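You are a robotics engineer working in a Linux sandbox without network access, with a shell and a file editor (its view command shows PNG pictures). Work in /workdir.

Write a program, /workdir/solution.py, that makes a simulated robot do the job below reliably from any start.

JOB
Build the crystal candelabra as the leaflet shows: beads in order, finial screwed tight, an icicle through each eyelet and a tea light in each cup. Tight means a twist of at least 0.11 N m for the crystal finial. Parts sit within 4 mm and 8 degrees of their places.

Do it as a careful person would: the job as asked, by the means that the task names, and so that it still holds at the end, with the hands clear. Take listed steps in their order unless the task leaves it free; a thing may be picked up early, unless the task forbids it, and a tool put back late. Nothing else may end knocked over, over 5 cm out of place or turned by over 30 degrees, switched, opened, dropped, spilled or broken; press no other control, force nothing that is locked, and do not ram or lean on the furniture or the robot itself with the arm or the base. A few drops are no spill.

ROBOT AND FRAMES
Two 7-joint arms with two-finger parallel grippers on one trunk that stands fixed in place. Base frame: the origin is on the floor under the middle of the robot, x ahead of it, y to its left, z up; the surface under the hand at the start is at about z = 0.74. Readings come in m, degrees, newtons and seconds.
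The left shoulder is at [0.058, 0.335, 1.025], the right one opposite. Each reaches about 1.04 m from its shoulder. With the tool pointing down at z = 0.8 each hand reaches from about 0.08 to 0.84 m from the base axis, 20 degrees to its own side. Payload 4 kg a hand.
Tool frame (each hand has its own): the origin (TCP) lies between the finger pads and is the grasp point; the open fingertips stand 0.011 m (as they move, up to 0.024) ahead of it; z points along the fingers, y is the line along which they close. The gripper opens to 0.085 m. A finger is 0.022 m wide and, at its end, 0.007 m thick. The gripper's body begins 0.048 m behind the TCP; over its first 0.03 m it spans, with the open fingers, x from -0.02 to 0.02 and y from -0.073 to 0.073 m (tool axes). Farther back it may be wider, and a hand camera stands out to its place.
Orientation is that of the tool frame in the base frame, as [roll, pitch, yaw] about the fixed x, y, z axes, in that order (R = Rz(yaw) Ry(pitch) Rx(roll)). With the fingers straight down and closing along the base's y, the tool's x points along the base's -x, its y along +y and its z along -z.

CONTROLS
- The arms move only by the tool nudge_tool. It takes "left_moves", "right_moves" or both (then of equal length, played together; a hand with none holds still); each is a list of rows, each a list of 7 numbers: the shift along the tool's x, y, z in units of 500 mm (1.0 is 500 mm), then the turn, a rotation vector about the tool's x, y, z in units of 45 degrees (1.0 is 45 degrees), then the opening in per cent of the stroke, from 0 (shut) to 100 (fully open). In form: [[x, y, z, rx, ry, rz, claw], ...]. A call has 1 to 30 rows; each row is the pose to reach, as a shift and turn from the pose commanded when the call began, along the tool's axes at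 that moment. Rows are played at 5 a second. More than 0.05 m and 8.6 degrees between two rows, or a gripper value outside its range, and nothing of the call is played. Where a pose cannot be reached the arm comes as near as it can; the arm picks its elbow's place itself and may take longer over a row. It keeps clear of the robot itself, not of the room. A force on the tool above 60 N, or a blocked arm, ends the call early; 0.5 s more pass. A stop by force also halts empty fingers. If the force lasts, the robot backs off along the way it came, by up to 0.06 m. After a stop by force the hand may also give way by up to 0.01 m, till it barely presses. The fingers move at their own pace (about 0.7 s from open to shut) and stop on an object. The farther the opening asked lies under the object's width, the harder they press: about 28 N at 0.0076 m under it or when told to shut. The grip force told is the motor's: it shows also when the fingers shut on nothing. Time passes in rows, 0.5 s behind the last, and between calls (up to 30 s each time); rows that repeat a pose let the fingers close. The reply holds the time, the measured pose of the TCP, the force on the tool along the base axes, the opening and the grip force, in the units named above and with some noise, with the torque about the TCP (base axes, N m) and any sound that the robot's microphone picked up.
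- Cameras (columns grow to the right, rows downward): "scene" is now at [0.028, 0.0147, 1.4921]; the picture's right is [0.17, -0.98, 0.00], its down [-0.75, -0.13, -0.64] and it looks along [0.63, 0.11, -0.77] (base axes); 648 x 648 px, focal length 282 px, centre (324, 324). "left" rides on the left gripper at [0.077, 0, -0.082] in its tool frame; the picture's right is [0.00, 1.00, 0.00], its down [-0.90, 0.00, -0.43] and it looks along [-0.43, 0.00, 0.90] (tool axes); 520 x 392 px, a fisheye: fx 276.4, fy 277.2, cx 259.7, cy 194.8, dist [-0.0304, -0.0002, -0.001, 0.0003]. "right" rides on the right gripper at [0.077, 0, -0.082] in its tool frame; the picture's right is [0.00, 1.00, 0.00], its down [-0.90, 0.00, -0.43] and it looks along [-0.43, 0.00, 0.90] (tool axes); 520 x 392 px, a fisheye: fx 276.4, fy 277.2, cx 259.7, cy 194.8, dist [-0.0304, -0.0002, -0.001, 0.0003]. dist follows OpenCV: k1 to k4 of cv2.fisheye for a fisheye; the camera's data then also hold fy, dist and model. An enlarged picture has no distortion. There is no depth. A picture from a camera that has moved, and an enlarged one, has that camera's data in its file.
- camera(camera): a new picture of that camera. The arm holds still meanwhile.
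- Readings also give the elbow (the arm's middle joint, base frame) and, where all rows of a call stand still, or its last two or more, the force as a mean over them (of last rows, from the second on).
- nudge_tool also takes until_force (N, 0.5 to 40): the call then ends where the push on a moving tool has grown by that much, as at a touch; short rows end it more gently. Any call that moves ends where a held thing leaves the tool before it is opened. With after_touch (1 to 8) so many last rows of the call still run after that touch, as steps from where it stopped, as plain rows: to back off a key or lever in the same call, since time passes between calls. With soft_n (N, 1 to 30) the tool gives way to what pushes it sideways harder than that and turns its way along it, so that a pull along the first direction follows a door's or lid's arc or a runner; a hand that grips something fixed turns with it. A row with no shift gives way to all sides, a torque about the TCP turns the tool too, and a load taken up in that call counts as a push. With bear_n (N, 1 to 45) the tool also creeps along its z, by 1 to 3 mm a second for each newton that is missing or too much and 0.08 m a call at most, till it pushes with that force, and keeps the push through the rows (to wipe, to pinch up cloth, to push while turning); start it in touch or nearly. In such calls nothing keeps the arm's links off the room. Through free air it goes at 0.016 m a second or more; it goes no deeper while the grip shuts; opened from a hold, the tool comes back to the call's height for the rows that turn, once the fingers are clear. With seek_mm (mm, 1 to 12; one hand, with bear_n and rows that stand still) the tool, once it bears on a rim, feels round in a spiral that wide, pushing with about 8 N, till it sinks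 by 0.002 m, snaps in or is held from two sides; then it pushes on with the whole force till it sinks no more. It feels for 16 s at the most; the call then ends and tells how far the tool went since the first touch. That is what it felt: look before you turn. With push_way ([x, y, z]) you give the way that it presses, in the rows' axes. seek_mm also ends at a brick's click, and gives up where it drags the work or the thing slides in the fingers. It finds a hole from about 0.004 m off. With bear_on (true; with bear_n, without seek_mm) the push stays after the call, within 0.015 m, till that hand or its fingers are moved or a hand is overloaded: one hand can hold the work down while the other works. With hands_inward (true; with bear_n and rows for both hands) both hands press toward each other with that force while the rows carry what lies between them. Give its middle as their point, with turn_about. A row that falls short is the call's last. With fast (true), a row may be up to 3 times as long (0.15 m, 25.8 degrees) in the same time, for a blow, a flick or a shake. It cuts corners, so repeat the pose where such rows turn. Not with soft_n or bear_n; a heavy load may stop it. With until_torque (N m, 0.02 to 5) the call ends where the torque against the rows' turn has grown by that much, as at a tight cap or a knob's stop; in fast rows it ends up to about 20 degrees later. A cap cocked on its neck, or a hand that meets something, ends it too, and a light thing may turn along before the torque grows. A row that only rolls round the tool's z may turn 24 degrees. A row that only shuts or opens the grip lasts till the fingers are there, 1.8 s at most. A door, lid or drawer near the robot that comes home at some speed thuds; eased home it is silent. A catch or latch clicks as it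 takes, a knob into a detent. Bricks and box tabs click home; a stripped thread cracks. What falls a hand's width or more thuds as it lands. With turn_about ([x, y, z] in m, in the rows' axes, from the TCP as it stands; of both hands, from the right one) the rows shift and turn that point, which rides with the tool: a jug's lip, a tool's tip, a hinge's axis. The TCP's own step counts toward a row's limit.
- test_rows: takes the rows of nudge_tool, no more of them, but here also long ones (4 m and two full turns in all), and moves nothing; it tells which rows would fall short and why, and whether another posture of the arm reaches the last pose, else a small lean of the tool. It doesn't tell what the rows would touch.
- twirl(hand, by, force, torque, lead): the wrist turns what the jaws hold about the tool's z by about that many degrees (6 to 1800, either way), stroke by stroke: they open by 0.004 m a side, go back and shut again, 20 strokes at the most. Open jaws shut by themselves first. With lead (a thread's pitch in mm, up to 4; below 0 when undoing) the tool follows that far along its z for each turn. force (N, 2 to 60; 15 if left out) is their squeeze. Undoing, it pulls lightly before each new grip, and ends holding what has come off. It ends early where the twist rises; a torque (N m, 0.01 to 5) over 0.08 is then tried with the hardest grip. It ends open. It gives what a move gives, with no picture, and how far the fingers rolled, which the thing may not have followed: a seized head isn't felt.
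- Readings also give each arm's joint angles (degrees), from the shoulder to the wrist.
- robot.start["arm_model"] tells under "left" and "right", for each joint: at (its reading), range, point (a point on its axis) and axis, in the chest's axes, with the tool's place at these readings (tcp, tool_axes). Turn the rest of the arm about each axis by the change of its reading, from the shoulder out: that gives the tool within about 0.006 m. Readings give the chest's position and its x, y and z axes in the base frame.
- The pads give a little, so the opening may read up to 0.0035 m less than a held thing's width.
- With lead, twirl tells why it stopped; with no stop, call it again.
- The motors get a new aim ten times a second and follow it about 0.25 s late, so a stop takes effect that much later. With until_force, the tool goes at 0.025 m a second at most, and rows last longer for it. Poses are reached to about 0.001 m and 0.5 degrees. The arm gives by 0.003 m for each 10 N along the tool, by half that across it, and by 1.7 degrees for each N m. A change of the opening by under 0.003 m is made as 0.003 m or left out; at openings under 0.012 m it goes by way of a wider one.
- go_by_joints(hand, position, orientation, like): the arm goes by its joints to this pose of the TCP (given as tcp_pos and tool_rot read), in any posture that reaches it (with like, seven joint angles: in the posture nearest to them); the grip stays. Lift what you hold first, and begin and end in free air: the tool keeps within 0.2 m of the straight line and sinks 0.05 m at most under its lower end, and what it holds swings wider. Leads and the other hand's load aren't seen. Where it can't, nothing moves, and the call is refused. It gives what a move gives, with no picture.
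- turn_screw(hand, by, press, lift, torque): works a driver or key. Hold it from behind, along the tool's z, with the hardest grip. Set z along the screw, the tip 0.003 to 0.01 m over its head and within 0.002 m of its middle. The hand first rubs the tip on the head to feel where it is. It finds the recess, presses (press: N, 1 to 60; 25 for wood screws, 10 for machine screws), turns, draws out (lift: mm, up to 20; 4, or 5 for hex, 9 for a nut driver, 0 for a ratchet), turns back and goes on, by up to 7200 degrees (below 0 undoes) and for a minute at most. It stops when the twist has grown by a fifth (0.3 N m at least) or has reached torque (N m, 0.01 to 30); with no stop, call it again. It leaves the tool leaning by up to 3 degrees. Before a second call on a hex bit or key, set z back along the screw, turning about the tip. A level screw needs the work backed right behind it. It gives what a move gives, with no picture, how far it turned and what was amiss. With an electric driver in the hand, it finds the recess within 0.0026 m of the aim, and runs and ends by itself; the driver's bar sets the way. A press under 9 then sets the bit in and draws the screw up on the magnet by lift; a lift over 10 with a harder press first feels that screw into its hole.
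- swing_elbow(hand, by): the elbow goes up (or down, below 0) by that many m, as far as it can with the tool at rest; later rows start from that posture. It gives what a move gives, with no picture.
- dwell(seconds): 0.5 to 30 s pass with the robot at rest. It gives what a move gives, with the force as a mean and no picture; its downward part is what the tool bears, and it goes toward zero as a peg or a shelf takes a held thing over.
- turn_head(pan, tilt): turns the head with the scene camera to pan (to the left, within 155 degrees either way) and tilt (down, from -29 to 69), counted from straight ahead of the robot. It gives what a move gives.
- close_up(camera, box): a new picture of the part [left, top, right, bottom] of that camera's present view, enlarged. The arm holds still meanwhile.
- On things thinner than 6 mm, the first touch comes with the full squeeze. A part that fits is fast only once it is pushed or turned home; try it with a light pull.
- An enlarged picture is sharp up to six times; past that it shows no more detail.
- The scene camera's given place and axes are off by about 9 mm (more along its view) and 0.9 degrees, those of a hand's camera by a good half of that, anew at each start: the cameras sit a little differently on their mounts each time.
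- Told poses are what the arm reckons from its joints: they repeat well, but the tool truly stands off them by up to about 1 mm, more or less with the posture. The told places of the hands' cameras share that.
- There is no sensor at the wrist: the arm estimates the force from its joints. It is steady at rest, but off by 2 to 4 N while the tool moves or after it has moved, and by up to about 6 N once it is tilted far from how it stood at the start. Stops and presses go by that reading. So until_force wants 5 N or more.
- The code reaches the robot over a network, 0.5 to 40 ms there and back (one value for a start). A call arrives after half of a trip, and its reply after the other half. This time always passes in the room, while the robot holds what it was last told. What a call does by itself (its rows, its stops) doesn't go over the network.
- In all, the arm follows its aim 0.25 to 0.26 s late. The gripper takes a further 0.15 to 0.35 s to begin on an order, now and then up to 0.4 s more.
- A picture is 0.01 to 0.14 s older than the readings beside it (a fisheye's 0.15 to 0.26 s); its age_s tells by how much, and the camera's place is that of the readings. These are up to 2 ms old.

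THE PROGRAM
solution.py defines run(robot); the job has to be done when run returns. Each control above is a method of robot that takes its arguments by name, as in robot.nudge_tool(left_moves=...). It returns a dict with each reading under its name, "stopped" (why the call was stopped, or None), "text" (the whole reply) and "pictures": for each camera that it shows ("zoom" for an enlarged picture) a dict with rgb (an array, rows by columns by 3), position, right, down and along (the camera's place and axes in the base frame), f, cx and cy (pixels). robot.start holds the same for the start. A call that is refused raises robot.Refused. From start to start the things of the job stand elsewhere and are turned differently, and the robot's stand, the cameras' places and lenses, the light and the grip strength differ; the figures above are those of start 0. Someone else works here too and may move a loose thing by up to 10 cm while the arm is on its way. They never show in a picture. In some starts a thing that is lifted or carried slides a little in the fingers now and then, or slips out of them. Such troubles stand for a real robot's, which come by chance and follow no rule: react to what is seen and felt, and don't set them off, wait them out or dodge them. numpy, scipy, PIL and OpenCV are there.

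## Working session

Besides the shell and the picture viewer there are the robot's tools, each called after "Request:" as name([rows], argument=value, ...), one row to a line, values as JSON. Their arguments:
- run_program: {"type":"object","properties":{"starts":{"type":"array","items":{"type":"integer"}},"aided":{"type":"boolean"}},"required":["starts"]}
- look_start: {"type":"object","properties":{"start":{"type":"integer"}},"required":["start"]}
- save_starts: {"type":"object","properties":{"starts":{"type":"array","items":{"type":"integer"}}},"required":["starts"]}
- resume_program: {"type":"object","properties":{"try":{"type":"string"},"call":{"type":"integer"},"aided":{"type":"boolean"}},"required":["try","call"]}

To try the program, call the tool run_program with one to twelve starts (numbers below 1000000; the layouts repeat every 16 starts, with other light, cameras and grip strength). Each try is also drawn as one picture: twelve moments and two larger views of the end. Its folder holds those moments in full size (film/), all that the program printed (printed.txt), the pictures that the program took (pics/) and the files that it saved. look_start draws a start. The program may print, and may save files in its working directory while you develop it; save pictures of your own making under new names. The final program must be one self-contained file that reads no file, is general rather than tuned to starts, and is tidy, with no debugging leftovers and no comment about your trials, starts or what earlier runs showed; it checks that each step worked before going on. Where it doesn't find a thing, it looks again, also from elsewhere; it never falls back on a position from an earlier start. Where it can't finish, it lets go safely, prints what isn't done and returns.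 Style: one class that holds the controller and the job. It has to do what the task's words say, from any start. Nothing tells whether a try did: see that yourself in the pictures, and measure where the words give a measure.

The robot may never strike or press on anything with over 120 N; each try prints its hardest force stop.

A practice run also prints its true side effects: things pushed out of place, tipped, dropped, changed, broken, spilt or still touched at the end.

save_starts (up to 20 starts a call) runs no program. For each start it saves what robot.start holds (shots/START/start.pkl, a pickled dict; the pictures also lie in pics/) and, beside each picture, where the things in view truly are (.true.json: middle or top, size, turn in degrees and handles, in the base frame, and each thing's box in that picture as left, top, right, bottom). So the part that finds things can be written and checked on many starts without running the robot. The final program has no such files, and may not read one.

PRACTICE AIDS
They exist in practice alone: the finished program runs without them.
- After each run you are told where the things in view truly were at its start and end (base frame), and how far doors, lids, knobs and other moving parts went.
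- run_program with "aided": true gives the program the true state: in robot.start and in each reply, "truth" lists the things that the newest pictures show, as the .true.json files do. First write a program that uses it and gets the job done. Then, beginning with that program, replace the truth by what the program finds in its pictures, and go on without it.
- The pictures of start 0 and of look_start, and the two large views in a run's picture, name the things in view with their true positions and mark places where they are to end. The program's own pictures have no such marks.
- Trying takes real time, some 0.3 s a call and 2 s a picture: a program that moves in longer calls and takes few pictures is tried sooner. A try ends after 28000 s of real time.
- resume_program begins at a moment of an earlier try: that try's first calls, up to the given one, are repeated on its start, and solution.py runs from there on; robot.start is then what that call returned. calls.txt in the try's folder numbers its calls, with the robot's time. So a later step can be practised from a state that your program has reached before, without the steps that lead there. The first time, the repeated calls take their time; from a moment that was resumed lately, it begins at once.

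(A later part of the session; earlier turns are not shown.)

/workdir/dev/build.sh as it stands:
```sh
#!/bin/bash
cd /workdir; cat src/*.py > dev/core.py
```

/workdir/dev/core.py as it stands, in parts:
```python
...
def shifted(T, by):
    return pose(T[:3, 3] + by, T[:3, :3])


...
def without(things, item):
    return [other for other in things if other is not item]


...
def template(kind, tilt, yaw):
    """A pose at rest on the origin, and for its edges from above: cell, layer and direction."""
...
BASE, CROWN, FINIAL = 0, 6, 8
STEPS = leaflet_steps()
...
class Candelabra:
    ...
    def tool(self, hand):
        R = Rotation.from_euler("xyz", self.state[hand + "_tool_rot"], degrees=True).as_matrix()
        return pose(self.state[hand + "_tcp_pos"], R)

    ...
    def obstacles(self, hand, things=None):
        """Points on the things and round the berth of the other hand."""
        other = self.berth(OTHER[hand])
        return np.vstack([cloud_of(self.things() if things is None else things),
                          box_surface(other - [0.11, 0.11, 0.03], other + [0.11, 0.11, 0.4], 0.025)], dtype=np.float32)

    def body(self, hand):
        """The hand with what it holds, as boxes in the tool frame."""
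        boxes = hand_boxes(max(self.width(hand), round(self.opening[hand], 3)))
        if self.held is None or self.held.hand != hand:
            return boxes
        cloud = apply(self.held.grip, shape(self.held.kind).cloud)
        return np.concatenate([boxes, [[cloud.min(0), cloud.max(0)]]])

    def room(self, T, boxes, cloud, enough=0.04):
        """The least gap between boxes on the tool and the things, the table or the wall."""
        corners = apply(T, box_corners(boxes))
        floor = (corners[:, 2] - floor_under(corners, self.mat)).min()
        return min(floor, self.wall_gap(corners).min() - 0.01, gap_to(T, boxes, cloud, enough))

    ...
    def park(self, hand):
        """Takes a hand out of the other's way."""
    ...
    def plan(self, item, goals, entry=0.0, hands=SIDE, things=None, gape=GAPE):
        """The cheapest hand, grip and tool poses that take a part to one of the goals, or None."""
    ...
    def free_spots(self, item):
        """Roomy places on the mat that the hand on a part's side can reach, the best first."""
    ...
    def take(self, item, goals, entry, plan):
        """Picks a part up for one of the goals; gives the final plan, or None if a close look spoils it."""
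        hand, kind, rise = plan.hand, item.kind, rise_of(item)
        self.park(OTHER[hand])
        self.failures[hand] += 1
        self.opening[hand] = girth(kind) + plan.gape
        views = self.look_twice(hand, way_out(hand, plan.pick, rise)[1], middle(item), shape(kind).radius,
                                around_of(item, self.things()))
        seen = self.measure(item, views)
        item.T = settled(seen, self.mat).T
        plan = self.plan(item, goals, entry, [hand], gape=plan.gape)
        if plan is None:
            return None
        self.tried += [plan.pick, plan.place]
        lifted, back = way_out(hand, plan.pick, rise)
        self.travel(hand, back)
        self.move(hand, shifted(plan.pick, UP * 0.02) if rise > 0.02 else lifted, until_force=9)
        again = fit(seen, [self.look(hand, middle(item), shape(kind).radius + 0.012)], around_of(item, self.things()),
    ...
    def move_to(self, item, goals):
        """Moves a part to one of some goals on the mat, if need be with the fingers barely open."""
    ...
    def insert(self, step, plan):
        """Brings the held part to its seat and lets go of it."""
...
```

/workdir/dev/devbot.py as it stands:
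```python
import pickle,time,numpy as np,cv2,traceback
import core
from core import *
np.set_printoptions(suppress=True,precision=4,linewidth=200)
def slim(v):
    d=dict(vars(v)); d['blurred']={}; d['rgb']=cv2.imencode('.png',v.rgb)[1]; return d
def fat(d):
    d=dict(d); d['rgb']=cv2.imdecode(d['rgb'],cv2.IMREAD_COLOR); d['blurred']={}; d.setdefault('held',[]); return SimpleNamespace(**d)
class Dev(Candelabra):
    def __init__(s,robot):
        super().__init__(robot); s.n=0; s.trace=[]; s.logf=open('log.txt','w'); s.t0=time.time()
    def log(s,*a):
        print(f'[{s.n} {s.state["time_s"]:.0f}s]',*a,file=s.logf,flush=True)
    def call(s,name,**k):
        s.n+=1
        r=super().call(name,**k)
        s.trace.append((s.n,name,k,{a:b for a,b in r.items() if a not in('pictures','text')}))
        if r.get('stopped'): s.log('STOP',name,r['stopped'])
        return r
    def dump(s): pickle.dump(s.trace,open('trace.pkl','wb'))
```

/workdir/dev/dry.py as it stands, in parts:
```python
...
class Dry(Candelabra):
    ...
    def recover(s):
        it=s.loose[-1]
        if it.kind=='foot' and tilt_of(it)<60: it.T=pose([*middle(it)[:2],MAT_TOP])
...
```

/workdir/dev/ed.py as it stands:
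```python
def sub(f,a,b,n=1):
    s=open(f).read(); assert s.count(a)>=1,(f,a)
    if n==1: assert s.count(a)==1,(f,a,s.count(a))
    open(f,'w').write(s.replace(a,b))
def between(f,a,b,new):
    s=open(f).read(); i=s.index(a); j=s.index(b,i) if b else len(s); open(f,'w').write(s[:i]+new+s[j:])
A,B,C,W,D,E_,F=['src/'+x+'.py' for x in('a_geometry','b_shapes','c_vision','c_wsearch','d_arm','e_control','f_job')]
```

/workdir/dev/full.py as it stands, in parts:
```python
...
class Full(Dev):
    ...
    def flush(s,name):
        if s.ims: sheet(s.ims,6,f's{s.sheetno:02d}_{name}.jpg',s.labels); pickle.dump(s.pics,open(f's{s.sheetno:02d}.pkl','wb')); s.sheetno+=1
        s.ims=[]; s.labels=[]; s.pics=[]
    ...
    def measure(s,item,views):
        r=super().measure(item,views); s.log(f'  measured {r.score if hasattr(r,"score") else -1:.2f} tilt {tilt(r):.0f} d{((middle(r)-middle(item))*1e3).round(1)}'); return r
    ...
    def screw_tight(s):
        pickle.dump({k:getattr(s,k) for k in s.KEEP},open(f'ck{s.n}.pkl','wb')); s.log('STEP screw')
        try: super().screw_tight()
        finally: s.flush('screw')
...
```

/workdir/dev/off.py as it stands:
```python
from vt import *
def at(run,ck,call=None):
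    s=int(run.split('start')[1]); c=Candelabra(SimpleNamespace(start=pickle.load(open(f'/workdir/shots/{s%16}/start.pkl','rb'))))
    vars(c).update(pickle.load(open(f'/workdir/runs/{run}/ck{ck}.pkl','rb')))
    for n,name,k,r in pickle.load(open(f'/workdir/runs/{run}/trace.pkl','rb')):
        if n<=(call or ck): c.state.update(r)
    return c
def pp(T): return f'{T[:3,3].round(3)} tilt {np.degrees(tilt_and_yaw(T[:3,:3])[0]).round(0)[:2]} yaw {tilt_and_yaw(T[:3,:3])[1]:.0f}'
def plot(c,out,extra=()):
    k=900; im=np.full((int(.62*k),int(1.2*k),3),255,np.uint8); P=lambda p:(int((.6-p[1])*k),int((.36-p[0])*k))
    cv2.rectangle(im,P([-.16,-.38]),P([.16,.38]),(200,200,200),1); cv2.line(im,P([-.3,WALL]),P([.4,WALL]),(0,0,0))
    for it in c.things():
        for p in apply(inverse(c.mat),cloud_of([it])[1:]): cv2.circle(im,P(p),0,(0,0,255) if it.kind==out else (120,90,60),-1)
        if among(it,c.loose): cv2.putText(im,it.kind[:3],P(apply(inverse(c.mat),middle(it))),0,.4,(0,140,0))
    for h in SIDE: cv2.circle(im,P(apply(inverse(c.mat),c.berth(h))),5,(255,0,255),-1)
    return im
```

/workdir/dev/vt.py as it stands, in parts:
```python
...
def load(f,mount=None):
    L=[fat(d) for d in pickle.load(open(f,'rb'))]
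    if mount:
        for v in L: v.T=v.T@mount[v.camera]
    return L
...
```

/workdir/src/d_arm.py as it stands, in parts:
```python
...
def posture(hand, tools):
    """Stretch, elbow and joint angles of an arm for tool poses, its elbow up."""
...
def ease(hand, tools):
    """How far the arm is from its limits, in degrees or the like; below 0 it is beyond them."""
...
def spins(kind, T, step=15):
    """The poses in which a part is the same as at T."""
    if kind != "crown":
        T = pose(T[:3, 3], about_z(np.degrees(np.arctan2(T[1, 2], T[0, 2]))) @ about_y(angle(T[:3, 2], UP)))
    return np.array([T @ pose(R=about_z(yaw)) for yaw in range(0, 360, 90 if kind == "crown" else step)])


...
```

View /workdir/m.jpg

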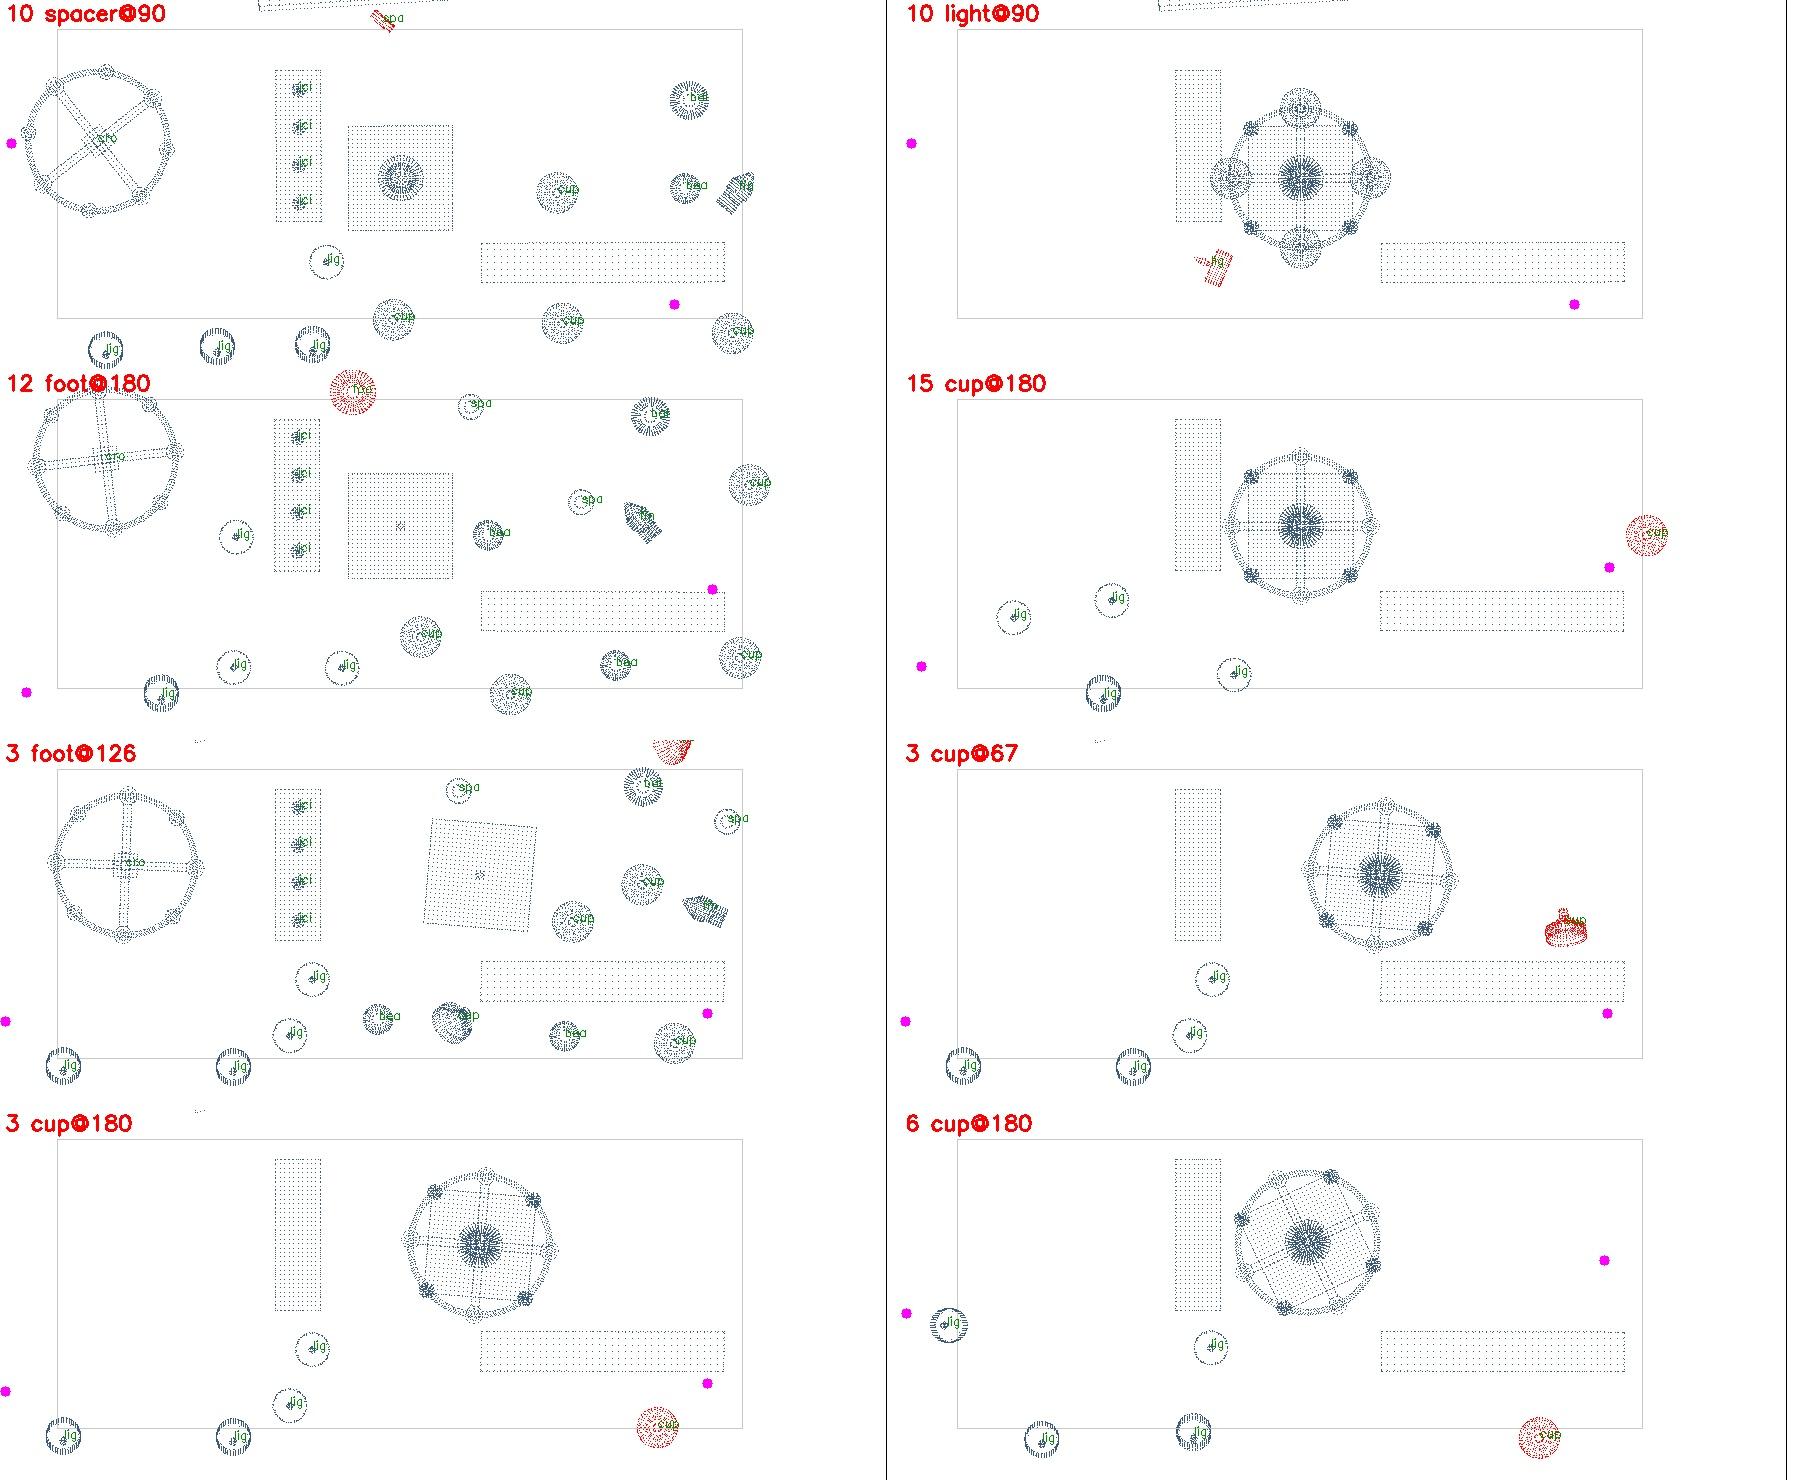

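```bash
cd /workdir && cat > /tmp/t4.py <<'EOF'
import sys,os; sys.path.insert(0,'/workdir/dev')
from dry import *
from off import pp
r0=Dry.route
def route(s,hand,goal,*a):
    try: return r0(s,hand,goal,*a)
    except Trouble:
        T=s.tool(hand); cl=s.obstacles(hand); b=s.body(hand)
        for X in (T,goal): print(hand,pp(X),'ease',ease(hand,X).round(1),'room',round(s.room(X,b,cl),4),np.round(posture(hand,X).joints),posture(hand,X).stretch.round(3))
        print(s.state[hand+'_joint angles'][6],[f.name for f in traceback.extract_stack()][-6:]); raise
Dry.route=route
os.environ['K']='foot cup spacer'; sys.argv=['','3']
exec(open('/workdir/dev/dryfall.py').read())
EOF
python /tmp/t4.py
```

```text
right [ 0.714 -0.068  0.983] tilt [ -7. -23.] yaw 163 ease 31.5 room 0.04 [ 34.  46.  10.  53.  10.  64. -48.] 0.659
right [ 0.528 -0.166  0.855] tilt [ 13. -33.] yaw 176 ease 1.9 room 0.04 [  31.   29.   16.  130. -146.   17.  122.] 0.326
-48.16644412515129 ['fetch', 'take', 'take', 'look_twice', 'travel', 'route']
right [ 0.48  -0.249  1.05 ] tilt [0. 0.] yaw 135 ease 18.6 room 0.04 [ 27.  18.  21.  86.  -6.  78. -50.] 0.543
right [ 0.528 -0.166  0.855] tilt [ 13. -33.] yaw 176 ease 1.9 room 0.04 [  31.   29.   16.  130. -146.   17.  122.] 0.326
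-50.014905559867486 ['fetch', 'take', 'take', 'look_twice', 'travel', 'route']
3 foot@126 FAIL not be reached 1 | foot@180 ok 6 | spacer@90 ok 2 | cup@67 FAIL the right hand 0 | cup@90 ok 2 | cup@180 FAIL not be reached 0
```

```bash
cd /workdir && python - <<'EOF'
import sys; sys.path.insert(0,'dev')
from ed import *
sub(F,"        self.failures[hand] += 1\n","        self.failures[hand] += 1\n        self.tried.append(plan.pick)\n")
sub(F,"        seen = self.measure(item, views)\n","        self.tried.pop()\n        seen = self.measure(item, views)\n")
EOF
bash dev/build.sh; cat > dev/upset.py <<'EOF'
# rehearsal: lays parts down gently in overturned poses, forgets them, and lets the job find and right them
from full import *
class Upset(Full):
    def __init__(s,robot):
        super().__init__(robot); k=int(abs(robot.start['left_tcp_pos'][0]*1e4+robot.start['right_tcp_pos'][1]*1e4))%2
        s.todo=[dict(foot=(60,126),icicle=(86,),light=(90,135)),dict(spacer=(90,),icicle=(86,),cup=(90,180),light=(90,))][k]; s.rng=np.random.default_rng(k)
        s.todo.pop('foot',0)
    def build(s,step):
        tilts=s.todo.pop(step.kind,None)
        if tilts:
            items=[i for i in s.loose if i.kind==step.kind]
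            for t in tilts:
                for it in items:
                    goals=np.array([T for spot in islice(s.free_spots(it),5) for yaw in range(0,360,30) for T in spins(it.kind,shifted(template(it.kind,t,yaw)[0],spot))[::12]])
                    s.log('UPSET',it.kind,t)
                    if s.move_to(it,goals): items=[s.loose[-1]]; break
            s.loose=without(s.loose,items[0]); s.flush('upset'); s.log('UPSET done'); s.recover()
        super().build(step)
EOF
cat > /tmp/t5.py <<'EOF'
import sys,os; sys.path.insert(0,'/workdir/dev')
from dry import *
for n in (8,):
    c=Dry(n); c.out=[]; c.park('right'); c.park('left'); todo=dict(spacer=(90,),icicle=(86,),cup=(90,180),light=(90,135)); s=c
    for step in STEPS:
        tilts=todo.pop(step.kind,None)
        if tilts:
            items=[i for i in s.loose if i.kind==step.kind]
            for t in tilts:
                for it in items:
                    goals=np.array([T for spot in islice(s.free_spots(it),5) for yaw in range(0,360,30) for T in spins(it.kind,shifted(template(it.kind,t,yaw)[0],spot))[::12]])
                    if s.move_to(it,goals): items=[s.loose[-1]]; c.out.append('^'); break
        c.build(step)
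        if step.number==FINIAL: c.screw_tight()
    print(' | '.join(c.out))
EOF
python /tmp/t5.py
```

```text
foot:r-45(45,45) 5.7 | bead:r24(24,24)d10 2.6 | >spacer:r-45(45,45) 6.2 | ^ | spacer@18:l-36(18,36) 3.4 | ball:r12(12,12)d31 2.1 | spacer@90:r-45(45,45) 6.0 | crown:l0 1.2 | >bead@87:r45(43,45) 5.9 | bead:r12(12,12) 1.3 | >finial@88:r-75(13,13) 2.6 | >finial@88:r-45(43,45) 5.3 | finial:r0 1.6 | icicle:l0 0.9 | icicle:l0 0.9 | icicle:l0 0.9 | icicle:l0 1.3 | >cup:r-45(45,45) 4.4 | ^ | cup:r12(12,12) 1.6 | cup:l-12(12,12) 1.3 | cup@10:r0(10,0) 1.0 | cup@90:r-45(45,45) 4.4 | >light@15:l-45(30,45) 4.7 | ^ | >light@90:l105(15,30) 3.4 | ^ | light:l0 2.4 | light:l0 2.2 | light:l-12(12,12) 2.7 | >light@135:l-120(15,30) 3.3 | light@90:l-45(45,45) 5.8
```

```bash
cd /workdir && sed -i 's/icicle=(86,)/icicle=(62,)/g; s/cup=(90,180)/cup=(90,160)/g' dev/upset.py /tmp/t5.py && python /tmp/t5.py | sed 's/.*finial:r0//' && cat > solution.py <<'EOF'
import sys
sys.path.insert(0,'/workdir/dev')
from upset import *
def run(robot): go(robot,cls=Upset)
EOF
python - <<'EOF'
import pickle
for n in range(16):
    st=pickle.load(open(f'/workdir/shots/{n}/start.pkl','rb')); print(n,int(abs(st['left_tcp_pos'][0]*1e4+st['right_tcp_pos'][1]*1e4))%2,end='; ')
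EOF
```

```text
 1.6 | >icicle:l-36(36,26) 3.5 | ^ | icicle:l0 0.9 | icicle:l0 0.9 | icicle:l0 0.9 | icicle@62:l-24(38,24)d9 3.2 | >cup:r-45(45,45) 4.4 | ^ | cup:r12(12,12) 1.6 | cup:l-12(12,12) 1.3 | cup@10:r0(10,0) 1.0 | cup@90:r-45(45,45) 4.4 | >light@15:l-45(30,45) 4.7 | ^ | >light@90:l105(15,30) 3.4 | ^ | light:l0 2.4 | light:l0 2.2 | light:l-12(12,12) 2.7 | >light@135:l-120(15,30) 3.3 | light@90:l-45(45,45) 5.8
0 0; 1 0; 2 0; 3 1; 4 1; 5 1; 6 1; 7 0; 8 0; 9 1; 10 1; 11 0; 12 0; 13 1; 14 1; 15 0; 
```

Request:
run_program(starts=[32,33,36,41,42,43])

```text
start 32: the program ran to its end; ended at 1821 s after 1557 calls; force stops 0; side effects: none; picture: runs/022_start32/film.png
truly, at the start (base frame, m): candelabra base middle [0.586, 0.063, 0.84], turned -88.0 degrees; silver stem foot middle [0.73, 0.079, 0.76], turned 65.0 degrees; teal crystal bead middle [0.432, -0.057, 0.762], turned -127.0 degrees; rhinestone spacer middle [0.649, -0.032, 0.753], turned 116.0 degrees; clear crystal ball middle [0.729, -0.246, 0.767], turned 61.0 degrees; rhinestone spacer middle [0.411, 0.073, 0.753], turned 153.0 degrees; candelabra crown middle [0.614, 0.319, 0.757], turned -88.0 degrees; teal crystal bead middle [0.665, -0.304, 0.762], turned -38.0 degrees; crystal peg cup middle [0.406, -0.186, 0.757], turned 114.0 degrees; gold tea light middle [0.383, 0.277, 0.764], turned -176.0 degrees; teal icicle middle [0.555, 0.175, 0.787], turned -88.0 degrees; crystal peg cup middle [0.575, -0.214, 0.765], turned 150.0 degrees; gold tea light middle [0.471, 0.258, 0.767], turned 94.0 degrees; teal icicle middle [0.597, 0.176, 0.787], turned -88.0 degrees; crystal peg cup middle [0.569, -0.111, 0.765], turned 148.0 degrees; gold tea light middle [0.433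, 0.503, 0.759], turned 141.0 degrees
truly, at the end (base frame, m): candelabra base middle [0.586, 0.063, 0.84], turned -90.0 degrees; silver stem foot middle [0.587, 0.063, 0.774], turned 121.0 degrees; teal crystal bead middle [0.586, 0.063, 0.905], turned -119.0 degrees; rhinestone spacer middle [0.586, 0.063, 0.82], turned 87.0 degrees; clear crystal ball middle [0.586, 0.063, 0.844], turned 92.0 degrees; rhinestone spacer middle [0.586, 0.063, 0.868], turned -157.0 degrees; candelabra crown middle [0.586, 0.063, 0.882], turned -91.0 degrees; teal crystal bead middle [0.585, 0.063, 0.801], turned 21.0 degrees; crystal peg cup middle [0.406, -0.186, 0.757], turned 114.0 degrees; gold tea light middle [0.382, 0.277, 0.763], turned -176.0 degrees; teal icicle middle [0.499, 0.299, 0.753], turned -172.0 degrees; crystal peg cup middle [0.574, -0.215, 0.765], turned 150.0 degrees; gold tea light middle [0.679, 0.29, 0.767], turned 113.0 degrees; teal icicle middle [0.532, 0.119, 0.865], turned -80.0 degrees; crystal peg cup middle [0.568, -0.111, 0.765], turned 148.0 degrees; gold tea light middle [0.433, 0.503, 0.759], turned 141.0 degrees
built 11 calls 1557

start 33: the program ran to its end; ended at 1368 s after 1174 calls; force stops 0; side effects: none; picture: runs/022_start33/film.png
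truly, at the start (base frame, m): candelabra base middle [0.62, -0.063, 0.84], turned -94.0 degrees; silver stem foot middle [0.659, -0.283, 0.761], turned 12.0 degrees; teal crystal bead middle [0.688, -0.422, 0.762], turned 37.0 degrees; rhinestone spacer middle [0.751, -0.051, 0.753], turned 104.0 degrees; clear crystal ball middle [0.71, -0.358, 0.767], turned 154.0 degrees; rhinestone spacer middle [0.436, -0.39, 0.753], turned 29.0 degrees; candelabra crown middle [0.678, 0.259, 0.757], turned 166.0 degrees; teal crystal bead middle [0.578, -0.244, 0.762], turned 8.0 degrees; crystal peg cup middle [0.434, -0.223, 0.765], turned -149.0 degrees; gold tea light middle [0.518, 0.028, 0.767], turned -98.0 degrees; teal icicle middle [0.6, 0.051, 0.787], turned -94.0 degrees; crystal peg cup middle [0.462, -0.329, 0.762], turned -44.0 degrees; gold tea light middle [0.519, 0.082, 0.767], turned -100.0 degrees; teal icicle middle [0.642, 0.048, 0.787], turned -94.0 degrees; crystal peg cup middle [0.47, -0.103, 0.765], turned 175.0 degrees; gold tea light middle [0.517, 0.338, 0.764], turned -136.0 degrees
truly, at the end (base frame, m): candelabra base middle [0.619, -0.063, 0.84], turned -98.0 degrees; silver stem foot middle [0.619, -0.063, 0.774], turned -121.0 degrees; teal crystal bead middle [0.619, -0.063, 0.801], turned 36.0 degrees; rhinestone spacer middle [0.62, -0.063, 0.82], turned 126.0 degrees; clear crystal ball middle [0.619, -0.064, 0.844], turned 176.0 degrees; rhinestone spacer middle [0.618, -0.063, 0.868], turned 70.0 degrees; candelabra crown middle [0.619, -0.063, 0.882], turned 81.0 degrees; teal crystal bead middle [0.619, -0.064, 0.905], turned 23.0 degrees; crystal peg cup middle [0.433, -0.223, 0.765], turned -149.0 degrees; gold tea light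 middle [0.518, 0.028, 0.767], turned -98.0 degrees; teal icicle middle [0.634, 0.209, 0.753], turned 125.0 degrees; crystal peg cup middle [0.461, -0.329, 0.762], turned -44.0 degrees; gold tea light middle [0.519, 0.082, 0.767], turned -100.0 degrees; teal icicle middle [0.573, -0.001, 0.865], turned -106.0 degrees; crystal peg cup middle [0.47, -0.103, 0.765], turned 175.0 degrees; gold tea light middle [0.517, 0.339, 0.764], turned -136.0 degrees
built 11 calls 1174

start 36: the program ran to its end; ended at 885 s after 1037 calls; force stops 0; side effects: none; picture: runs/022_start36/film.png
truly, at the start (base frame, m): candelabra base middle [0.497, 0.143, 0.84], turned -77.0 degrees; silver stem foot middle [0.58, 0.208, 0.761], turned -169.0 degrees; teal crystal bead middle [0.581, -0.108, 0.762], turned -150.0 degrees; rhinestone spacer middle [0.618, 0.105, 0.753], turned 64.0 degrees; clear crystal ball middle [0.778, -0.126, 0.759], turned -140.0 degrees; rhinestone spacer middle [0.404, 0.102, 0.753], turned -104.0 degrees; candelabra crown middle [0.455, 0.426, 0.757], turned -94.0 degrees; teal crystal bead middle [0.563, -0.041, 0.762], turned -125.0 degrees; crystal peg cup middle [0.489, -0.048, 0.765], turned -7.0 degrees; gold tea light middle [0.308, 0.384, 0.767], turned -62.0 degrees; teal icicle middle [0.444, 0.246, 0.787], turned -77.0 degrees; crystal peg cup middle [0.366, 0.094, 0.765], turned 104.0 degrees; gold tea light middle [0.25, 0.486, 0.765], turned -145.0 degrees; teal icicle middle [0.485, 0.256, 0.787], turned -77.0 degrees; crystal peg cup middle [0.419, -0.222, 0.765], turned -150.0 degrees; gold tea light middle [0.277, 0.227, 0.764], turned 26.0 degrees
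truly, at the end (base frame, m): candelabra base middle [0.497, 0.143, 0.84], turned -77.0 degrees; silver stem foot middle [0.496, 0.143, 0.774], turned -136.0 degrees; teal crystal bead middle [0.581, -0.108, 0.762], turned -150.0 degrees; rhinestone spacer middle [0.497, 0.143, 0.82], turned 29.0 degrees; clear crystal ball middle [0.778, -0.126, 0.759], turned -140.0 degrees; rhinestone spacer middle [0.497, 0.142, 0.83], turned -98.0 degrees; candelabra crown middle [0.531, 0.445, 0.757], turned -90.0 degrees; teal crystal bead middle [0.497, 0.142, 0.801], turned -176.0 degrees; crystal peg cup middle [0.489, -0.048, 0.765], turned -7.0 degrees; gold tea light middle [0.308, 0.384, 0.767], turned -62.0 degrees; teal icicle middle [0.444, 0.246, 0.787], turned -77.0 degrees; crystal peg cup middle [0.366, 0.094, 0.765], turned 104.0 degrees; gold tea light middle [0.25, 0.486, 0.765], turned -145.0 degrees; teal icicle middle [0.485, 0.256, 0.787], turned -77.0 degrees; crystal peg cup middle [0.419, -0.222, 0.765], turned -150.0 degrees; gold tea light middle [0.277, 0.227, 0.764], turned 26.0 degrees
built 2 calls 1037

start 41: the program ran to its end; ended at 1257 s after 1115 calls; force stops 0; side effects: none; picture: runs/022_start41/film.png
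truly, at the start (base frame, m): candelabra base middle [0.595, -0.064, 0.84], turned -98.0 degrees; silver stem foot middle [0.704, -0.03, 0.761], turned 77.0 degrees; teal crystal bead middle [0.39, -0.238, 0.762], turned 1.0 degrees; rhinestone spacer middle [0.722, -0.148, 0.753], turned -123.0 degrees; clear crystal ball middle [0.765, -0.353, 0.759], turned 69.0 degrees; rhinestone spacer middle [0.373, -0.381, 0.753], turned -128.0 degrees; candelabra crown middle [0.708, 0.189, 0.757], turned -92.0 degrees; teal crystal bead middle [0.648, -0.505, 0.754], turned 99.0 degrees; crystal peg cup middle [0.384, -0.321, 0.765], turned -92.0 degrees; gold tea light middle [0.674, 0.377, 0.759], turned 79.0 degrees; teal icicle middle [0.582, 0.052, 0.787], turned -98.0 degrees; crystal peg cup middle [0.576, -0.436, 0.765], turned -156.0 degrees; gold tea light middle [0.563, 0.376, 0.759], turned 146.0 degrees; teal icicle middle [0.624, 0.046, 0.787], turned -98.0 degrees; crystal peg cup middle [0.457, -0.03, 0.765], turned -13.0 degrees; gold tea light middle [0.428, 0.11, 0.765], turned 78.0 degrees
truly, at the end (base frame, m): candelabra base middle [0.595, -0.064, 0.84], turned -98.0 degrees; silver stem foot middle [0.595, -0.064, 0.774], turned 100.0 degrees; teal crystal bead middle [0.595, -0.064, 0.905], turned 111.0 degrees; rhinestone spacer middle [0.595, -0.064, 0.82], turned -69.0 degrees; clear crystal ball middle [0.595, -0.064, 0.844], turned 94.0 degrees; rhinestone spacer middle [0.595, -0.064, 0.868], turned -140.0 degrees; candelabra crown middle [0.595, -0.064, 0.882], turned -99.0 degrees; teal crystal bead middle [0.595, -0.063, 0.801], turned 138.0 degrees; crystal peg cup middle [0.385, -0.32, 0.765], turned -92.0 degrees; gold tea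 light middle [0.674, 0.377, 0.759], turned 79.0 degrees; teal icicle middle [0.628, 0.204, 0.753], turned -120.0 degrees; crystal peg cup middle [0.577, -0.436, 0.765], turned -156.0 degrees; gold tea light middle [0.563, 0.376, 0.759], turned 146.0 degrees; teal icicle middle [0.549, -0.002, 0.865], turned -104.0 degrees; crystal peg cup middle [0.457, -0.03, 0.765], turned -13.0 degrees; gold tea light middle [0.427, 0.111, 0.765], turned 78.0 degrees
built 11 calls 1115

start 42: the program ran to its end; ended at 1014 s after 1204 calls; force stops 0; side effects: none; picture: runs/022_start42/film.png
truly, at the start (base frame, m): candelabra base middle [0.545, 0.186, 0.84], turned -76.0 degrees; silver stem foot middle [0.696, 0.089, 0.761], turned -55.0 degrees; teal crystal bead middle [0.609, -0.125, 0.762], turned 108.0 degrees; rhinestone spacer middle [0.676, 0.212, 0.753], turned 176.0 degrees; clear crystal ball middle [0.705, -0.106, 0.767], turned 107.0 degrees; rhinestone spacer middle [0.463, 0.155, 0.753], turned 102.0 degrees; candelabra crown middle [0.505, 0.522, 0.757], turned -128.0 degrees; teal crystal bead middle [0.683, -0.22, 0.754], turned 131.0 degrees; crystal peg cup middle [0.465, -0.214, 0.765], turned -166.0 degrees; gold tea light middle [0.312, 0.338, 0.765], turned -6.0 degrees; teal icicle middle [0.491, 0.289, 0.787], turned -76.0 degrees; crystal peg cup middle [0.391, 0.156, 0.765], turned -96.0 degrees; gold tea light middle [0.435, 0.243, 0.767], turned -81.0 degrees; teal icicle middle [0.532, 0.299, 0.787], turned -76.0 degrees; crystal peg cup middle [0.431, -0.028, 0.765], turned 43.0 degrees; gold tea light middle [0.279, 0.458, 0.764], turned -45.0 degrees
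truly, at the end (base frame, m): candelabra base middle [0.545, 0.186, 0.84], turned -76.0 degrees; silver stem foot middle [0.545, 0.186, 0.774], turned -7.0 degrees; teal crystal bead middle [0.544, 0.185, 0.801], turned -73.0 degrees; rhinestone spacer middle [0.614, -0.102, 0.761], turned -120.0 degrees; clear crystal ball middle [0.545, 0.186, 0.844], turned 162.0 degrees; rhinestone spacer middle [0.544, 0.186, 0.82], turned 135.0 degrees; candelabra crown middle [0.505, 0.522, 0.757], turned -128.0 degrees; teal crystal bead middle [0.683, -0.22, 0.754], turned 131.0 degrees; crystal peg cup middle [0.465, -0.214, 0.765], turned -166.0 degrees; gold tea light middle [0.311, 0.338, 0.765], turned -6.0 degrees; teal icicle middle [0.491, 0.289, 0.787], turned -76.0 degrees; crystal peg cup middle [0.391, 0.156, 0.765], turned -96.0 degrees; gold tea light middle [0.435, 0.243, 0.767], turned -81.0 degrees; teal icicle middle [0.532, 0.299, 0.787], turned -76.0 degrees; crystal peg cup middle [0.431, -0.028, 0.765], turned 43.0 degrees; gold tea light middle [0.279, 0.458, 0.764], turned -45.0 degrees
built 4 calls 1204

start 43: the program ran to its end; ended at 1396 s after 1173 calls; force stops 0; side effects: none; picture: runs/022_start43/film.png
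truly, at the start (base frame, m): candelabra base middle [0.465, 0.04, 0.84], turned -93.0 degrees; silver stem foot middle [0.564, 0.001, 0.761], turned 89.0 degrees; teal crystal bead middle [0.424, -0.129, 0.762], turned 170.0 degrees; rhinestone spacer middle [0.617, 0.058, 0.749], turned -17.0 degrees; clear crystal ball middle [0.552, -0.212, 0.767], turned -156.0 degrees; rhinestone spacer middle [0.468, -0.266, 0.753], turned -80.0 degrees; candelabra crown middle [0.512, 0.293, 0.757], turned -93.0 degrees; teal crystal bead middle [0.295, 0.009, 0.762], turned -18.0 degrees; crystal peg cup middle [0.316, -0.331, 0.759], turned 14.0 degrees; gold tea light middle [0.298, 0.139, 0.767], turned 1.0 degrees; teal icicle middle [0.443, 0.154, 0.787], turned -93.0 degrees; crystal peg cup middle [0.359, 0.081, 0.765], turned 167.0 degrees; gold tea light middle [0.348, 0.248, 0.767], turned -11.0 degrees; teal icicle middle [0.485, 0.152, 0.787], turned -93.0 degrees; crystal peg cup middle [0.316, -0.14, 0.762], turned -83.0 degrees; gold tea light middle [0.283, 0.271, 0.764], turned -169.0 degrees
truly, at the end (base frame, m): candelabra base middle [0.464, 0.039, 0.84], turned -93.0 degrees; silver stem foot middle [0.464, 0.039, 0.774], turned 102.0 degrees; teal crystal bead middle [0.464, 0.039, 0.905], turned -173.0 degrees; rhinestone spacer middle [0.463, 0.039, 0.82], turned -164.0 degrees; clear crystal ball middle [0.464, 0.039, 0.844], turned -106.0 degrees; rhinestone spacer middle [0.465, 0.039, 0.868], turned -38.0 degrees; candelabra crown middle [0.464, 0.04, 0.882], turned 176.0 degrees; teal crystal bead middle [0.464, 0.039, 0.801], turned -11.0 degrees; crystal peg cup middle [0.316, -0.331, 0.759], turned 14.0 degrees; gold tea light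 middle [0.297, 0.139, 0.767], turned 1.0 degrees; teal icicle middle [0.486, -0.044, 0.759], turned -158.0 degrees; crystal peg cup middle [0.359, 0.081, 0.765], turned 167.0 degrees; gold tea light middle [0.348, 0.248, 0.767], turned -11.0 degrees; teal icicle middle [0.405, -0.01, 0.865], turned -113.0 degrees; crystal peg cup middle [0.316, -0.14, 0.762], turned -83.0 degrees; gold tea light middle [0.282, 0.271, 0.764], turned -170.0 degrees
built 11 calls 1173
```

```bash
cd /workdir; for s in 32 33 36 41 42 43; do python dev/sm.py 022 $s | cut -c1-130 | awk '{k=$0; sub(/\[[0-9]+ [0-9]+s\]/,"",k); c[k]++; if(c[k]<=1) print}' | head -18; done
```

```text
== 022_start32
2 bead | [175 177s] UPSET spacer 90
2 bead | [175 177s] take spacer [ 0.649 -0.032 0.753] tilt 0 aside right -45 5.1
2 bead | [196 211s]  lower left 3.0 off [-0.4 -0.1] [-1.0, -1.6, -2.1]
2 bead | [198 214s] UPSET done
5 spacer | [351 376s] take spacer [0.411 0.074 0.753] tilt 0 aside left 12 3.9
6 crown | [423 508s] fit measure crown 0.42 n2716 d[ 0.2 -0.4 -0.7] w[-0.4 1. 0. ]
8 finial | [494 616s]  took None
8 finial | [505 632s] T: the finial slipped out
screw | [743 917s] fit in_place finial 0.63 n255 d[-0.5 1.1 6.1] w[0.2 0.4 0.9]
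screw | [743 917s] T: the finial does not come tight
[845 966s] wor missing {'finial': 1}
screw | [976 1237s] UPSET icicle 62
screw | [976 1237s] take icicle [0.555 0.175 0.788] tilt 0 aside left 12 3.3
screw | [997 1281s] UPSET done
12 icicle | [1162 1452s] take light [0.471 0.258 0.767] tilt 0 aside left 0 0.8
12 icicle | [1179 1484s] take light [0.619 0.288 0.767] tilt 0 aside left 0 0.4
12 icicle | [1196 1514s] take icicle [0.543 0.334 0.753] tilt 83 aside left -75 2.2
== 022_start33
1 foot | [148 135s]  lower left 153.7 off [0.3 0.2] [0.7, -0.8, 1.3]
1 foot | [157 145s]  lower left 151.6 off [ 0.1 -1.3] [-1.4, -2.2, 2.6]
1 foot | [166 155s]  lower left 153.4 off [ 0.4 -1.1] [-0.9, -1.3, 2.6]
1 foot | [175 165s]  lower left 152.8 off [-0.  0.] [-2.0, -1.0, 2.5]
1 foot | [176 166s] T: the foot does not go in
1 foot | [178 170s] T: the foot slipped out
1 foot | [179 171s] HEARD thud
screw | [674 928s] UPSET icicle 62
screw | [674 928s] take icicle [0.6 0.052 0.788] tilt 0 aside left 12 3.0
screw | [692 965s] UPSET done
11 icicle | [865 1142s]  lower left 2.5 off [ 0.  -0.3] [-1.3, 1.5, 5.9]
12 icicle | [871 1149s] T: the icicle cannot be reached
12 icicle | [1174 1368s] PRINT Not done: icicle, cup, cup, cup, cup, light, light, light, light
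  twist 0.05 [(2130, 0.02), (2145, 0.07), (2160, 0.0), (2175, 0.45)]
== 022_start36
1 foot | [117 56s] take foot [0.581 0.209 0.761] tilt 0 aside right 24 3.3
2 bead | [187 196s] HEARD thud
2 bead | [187 196s] T: the bead slipped out
3 spacer | [333 337s] T: the spacer slipped out
3 spacer | [470 445s] fit in_place spacer 0.65 n330 d[-0.3 0. 8.8] w[ 0.9 -0. 0. ]
3 spacer | [470 445s] T: the spacer is not in its place
3 spacer | [585 537s] fit measure spacer 0.10 n397 d[4.6 0.1 2.3] w[ 2.9 -8.5 3.4]
3 spacer | [585 537s] T: the spacer is not where it was
3 spacer | [690 604s] take crown [0.456 0.426 0.758] tilt 1 aside left -12 2.6
3 spacer | [712 652s] fit measure spacer 0.02 n393 d[ 0.2 -0.6 -0.2] w[-0.2 1.7 -0.9]
3 spacer | [823 713s] T: the spacer cannot be reached
3 spacer | [1034 879s] fit measure spacer 0.18 n289 d[ 1.6 -1.2 -4.5] w[ 4.5 -1.4 -2.5]
3 spacer | [1037 885s] PRINT Not done: spacer, ball, spacer, crown, bead, finial, icicle, icicle, icicle, icicle, cup, cup, cup, c
== 022_start41
2 bead | [168 165s] HEARD thud
2 bead | [168 165s] T: the bead slipped out
screw | [611 826s] UPSET icicle 62
screw | [611 826s] take icicle [0.583 0.053 0.788] tilt 0 aside left -36 3.1
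screw | [629 859s] UPSET done
12 icicle | [813 1050s] T: the icicle cannot be reached
12 icicle | [1115 1257s] PRINT Not done: icicle, cup, cup, cup, cup, light, light, light, light
  twist 0.11 [(2145, 0.11), (2160, 0.16), (2175, 0.16), (2190, 0.3)]
== 022_start42
2 bead | [177 187s] UPSET spacer 90
2 bead | [177 187s] take spacer [0.676 0.212 0.755] tilt 8 aside right -45 5.5
2 bead | [202 231s] UPSET done
[304 293s] wor missing {'spacer': 1}
5 spacer | [571 553s] T: the spacer cannot be reached
5 spacer | [669 624s] fit measure spacer 0.13 n275 d[ 0.3 -0. -1.9] w[-0.8 -3.3 0.8]
5 spacer | [669 624s] T: the spacer is not where it was
[1094 920s] wo missing {'spacer': 1}
5 spacer | [1204 1014s] PRINT Not done: spacer, crown, bead, finial, icicle, icicle, icicle, icicle, cup, cup, cup, cup, light, li
== 022_start43
1 foot | [149 115s]  lower left 145.1 off [-1.2  1.4] [-1.6, 2.0, -2.6]
1 foot | [156 121s] fit check_grip foot 0.60 n173 d[-0.1 0.2 -0.3] w[-0.4 -5.2 0.3]
4 ball | [232 262s] fit take ball 0.01 n156 d[-0.2 -0.8 -0. ] w[-0. 0. 0.]
4 ball | [232 262s] T: the ball is not where it was
8 finial | [457 525s] fit take finial 0.37 n123 d[ 0.3 -0.1 -0. ] w[ 0. -0. -0.6]
8 finial | [465 538s] fit check_grip finial 0.35 n92 d[-1. 1.1 0.3] w[0.1 0.8 0.1]
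screw | [635 846s] UPSET icicle 62
screw | [635 846s] take icicle [0.442 0.154 0.788] tilt 0 aside left -36 3.1
screw | [653 879s] UPSET done
12 icicle | [836 1066s] take icicle [0.577 0.258 0.753] tilt 81 aside left -75 1.7
12 icicle | [861 1108s]  took None
12 icicle | [861 1108s] take icicle [0.575 0.257 0.754] tilt 85 aside left 75 2.4
12 icicle | [904 1184s]  lower left 34.4 off [0.5 0.3] [1.9, -1.2, -1.9]
12 icicle | [915 1196s]  lower left 6.4 off [ 0.4 -1.8] [3.5, -4.0, -4.3]
12 icicle | [922 1202s] fit check_grip icicle 0.28 n97 d[ 0.2 -1.3 0.2] w[ 0.6 0.7 -0.8]
12 icicle | [926 1208s]  lower left 11.6 off [ 1.1 -2.3] [2.9, -2.2, -5.1]
12 icicle | [936 1221s] HEARD thud
```

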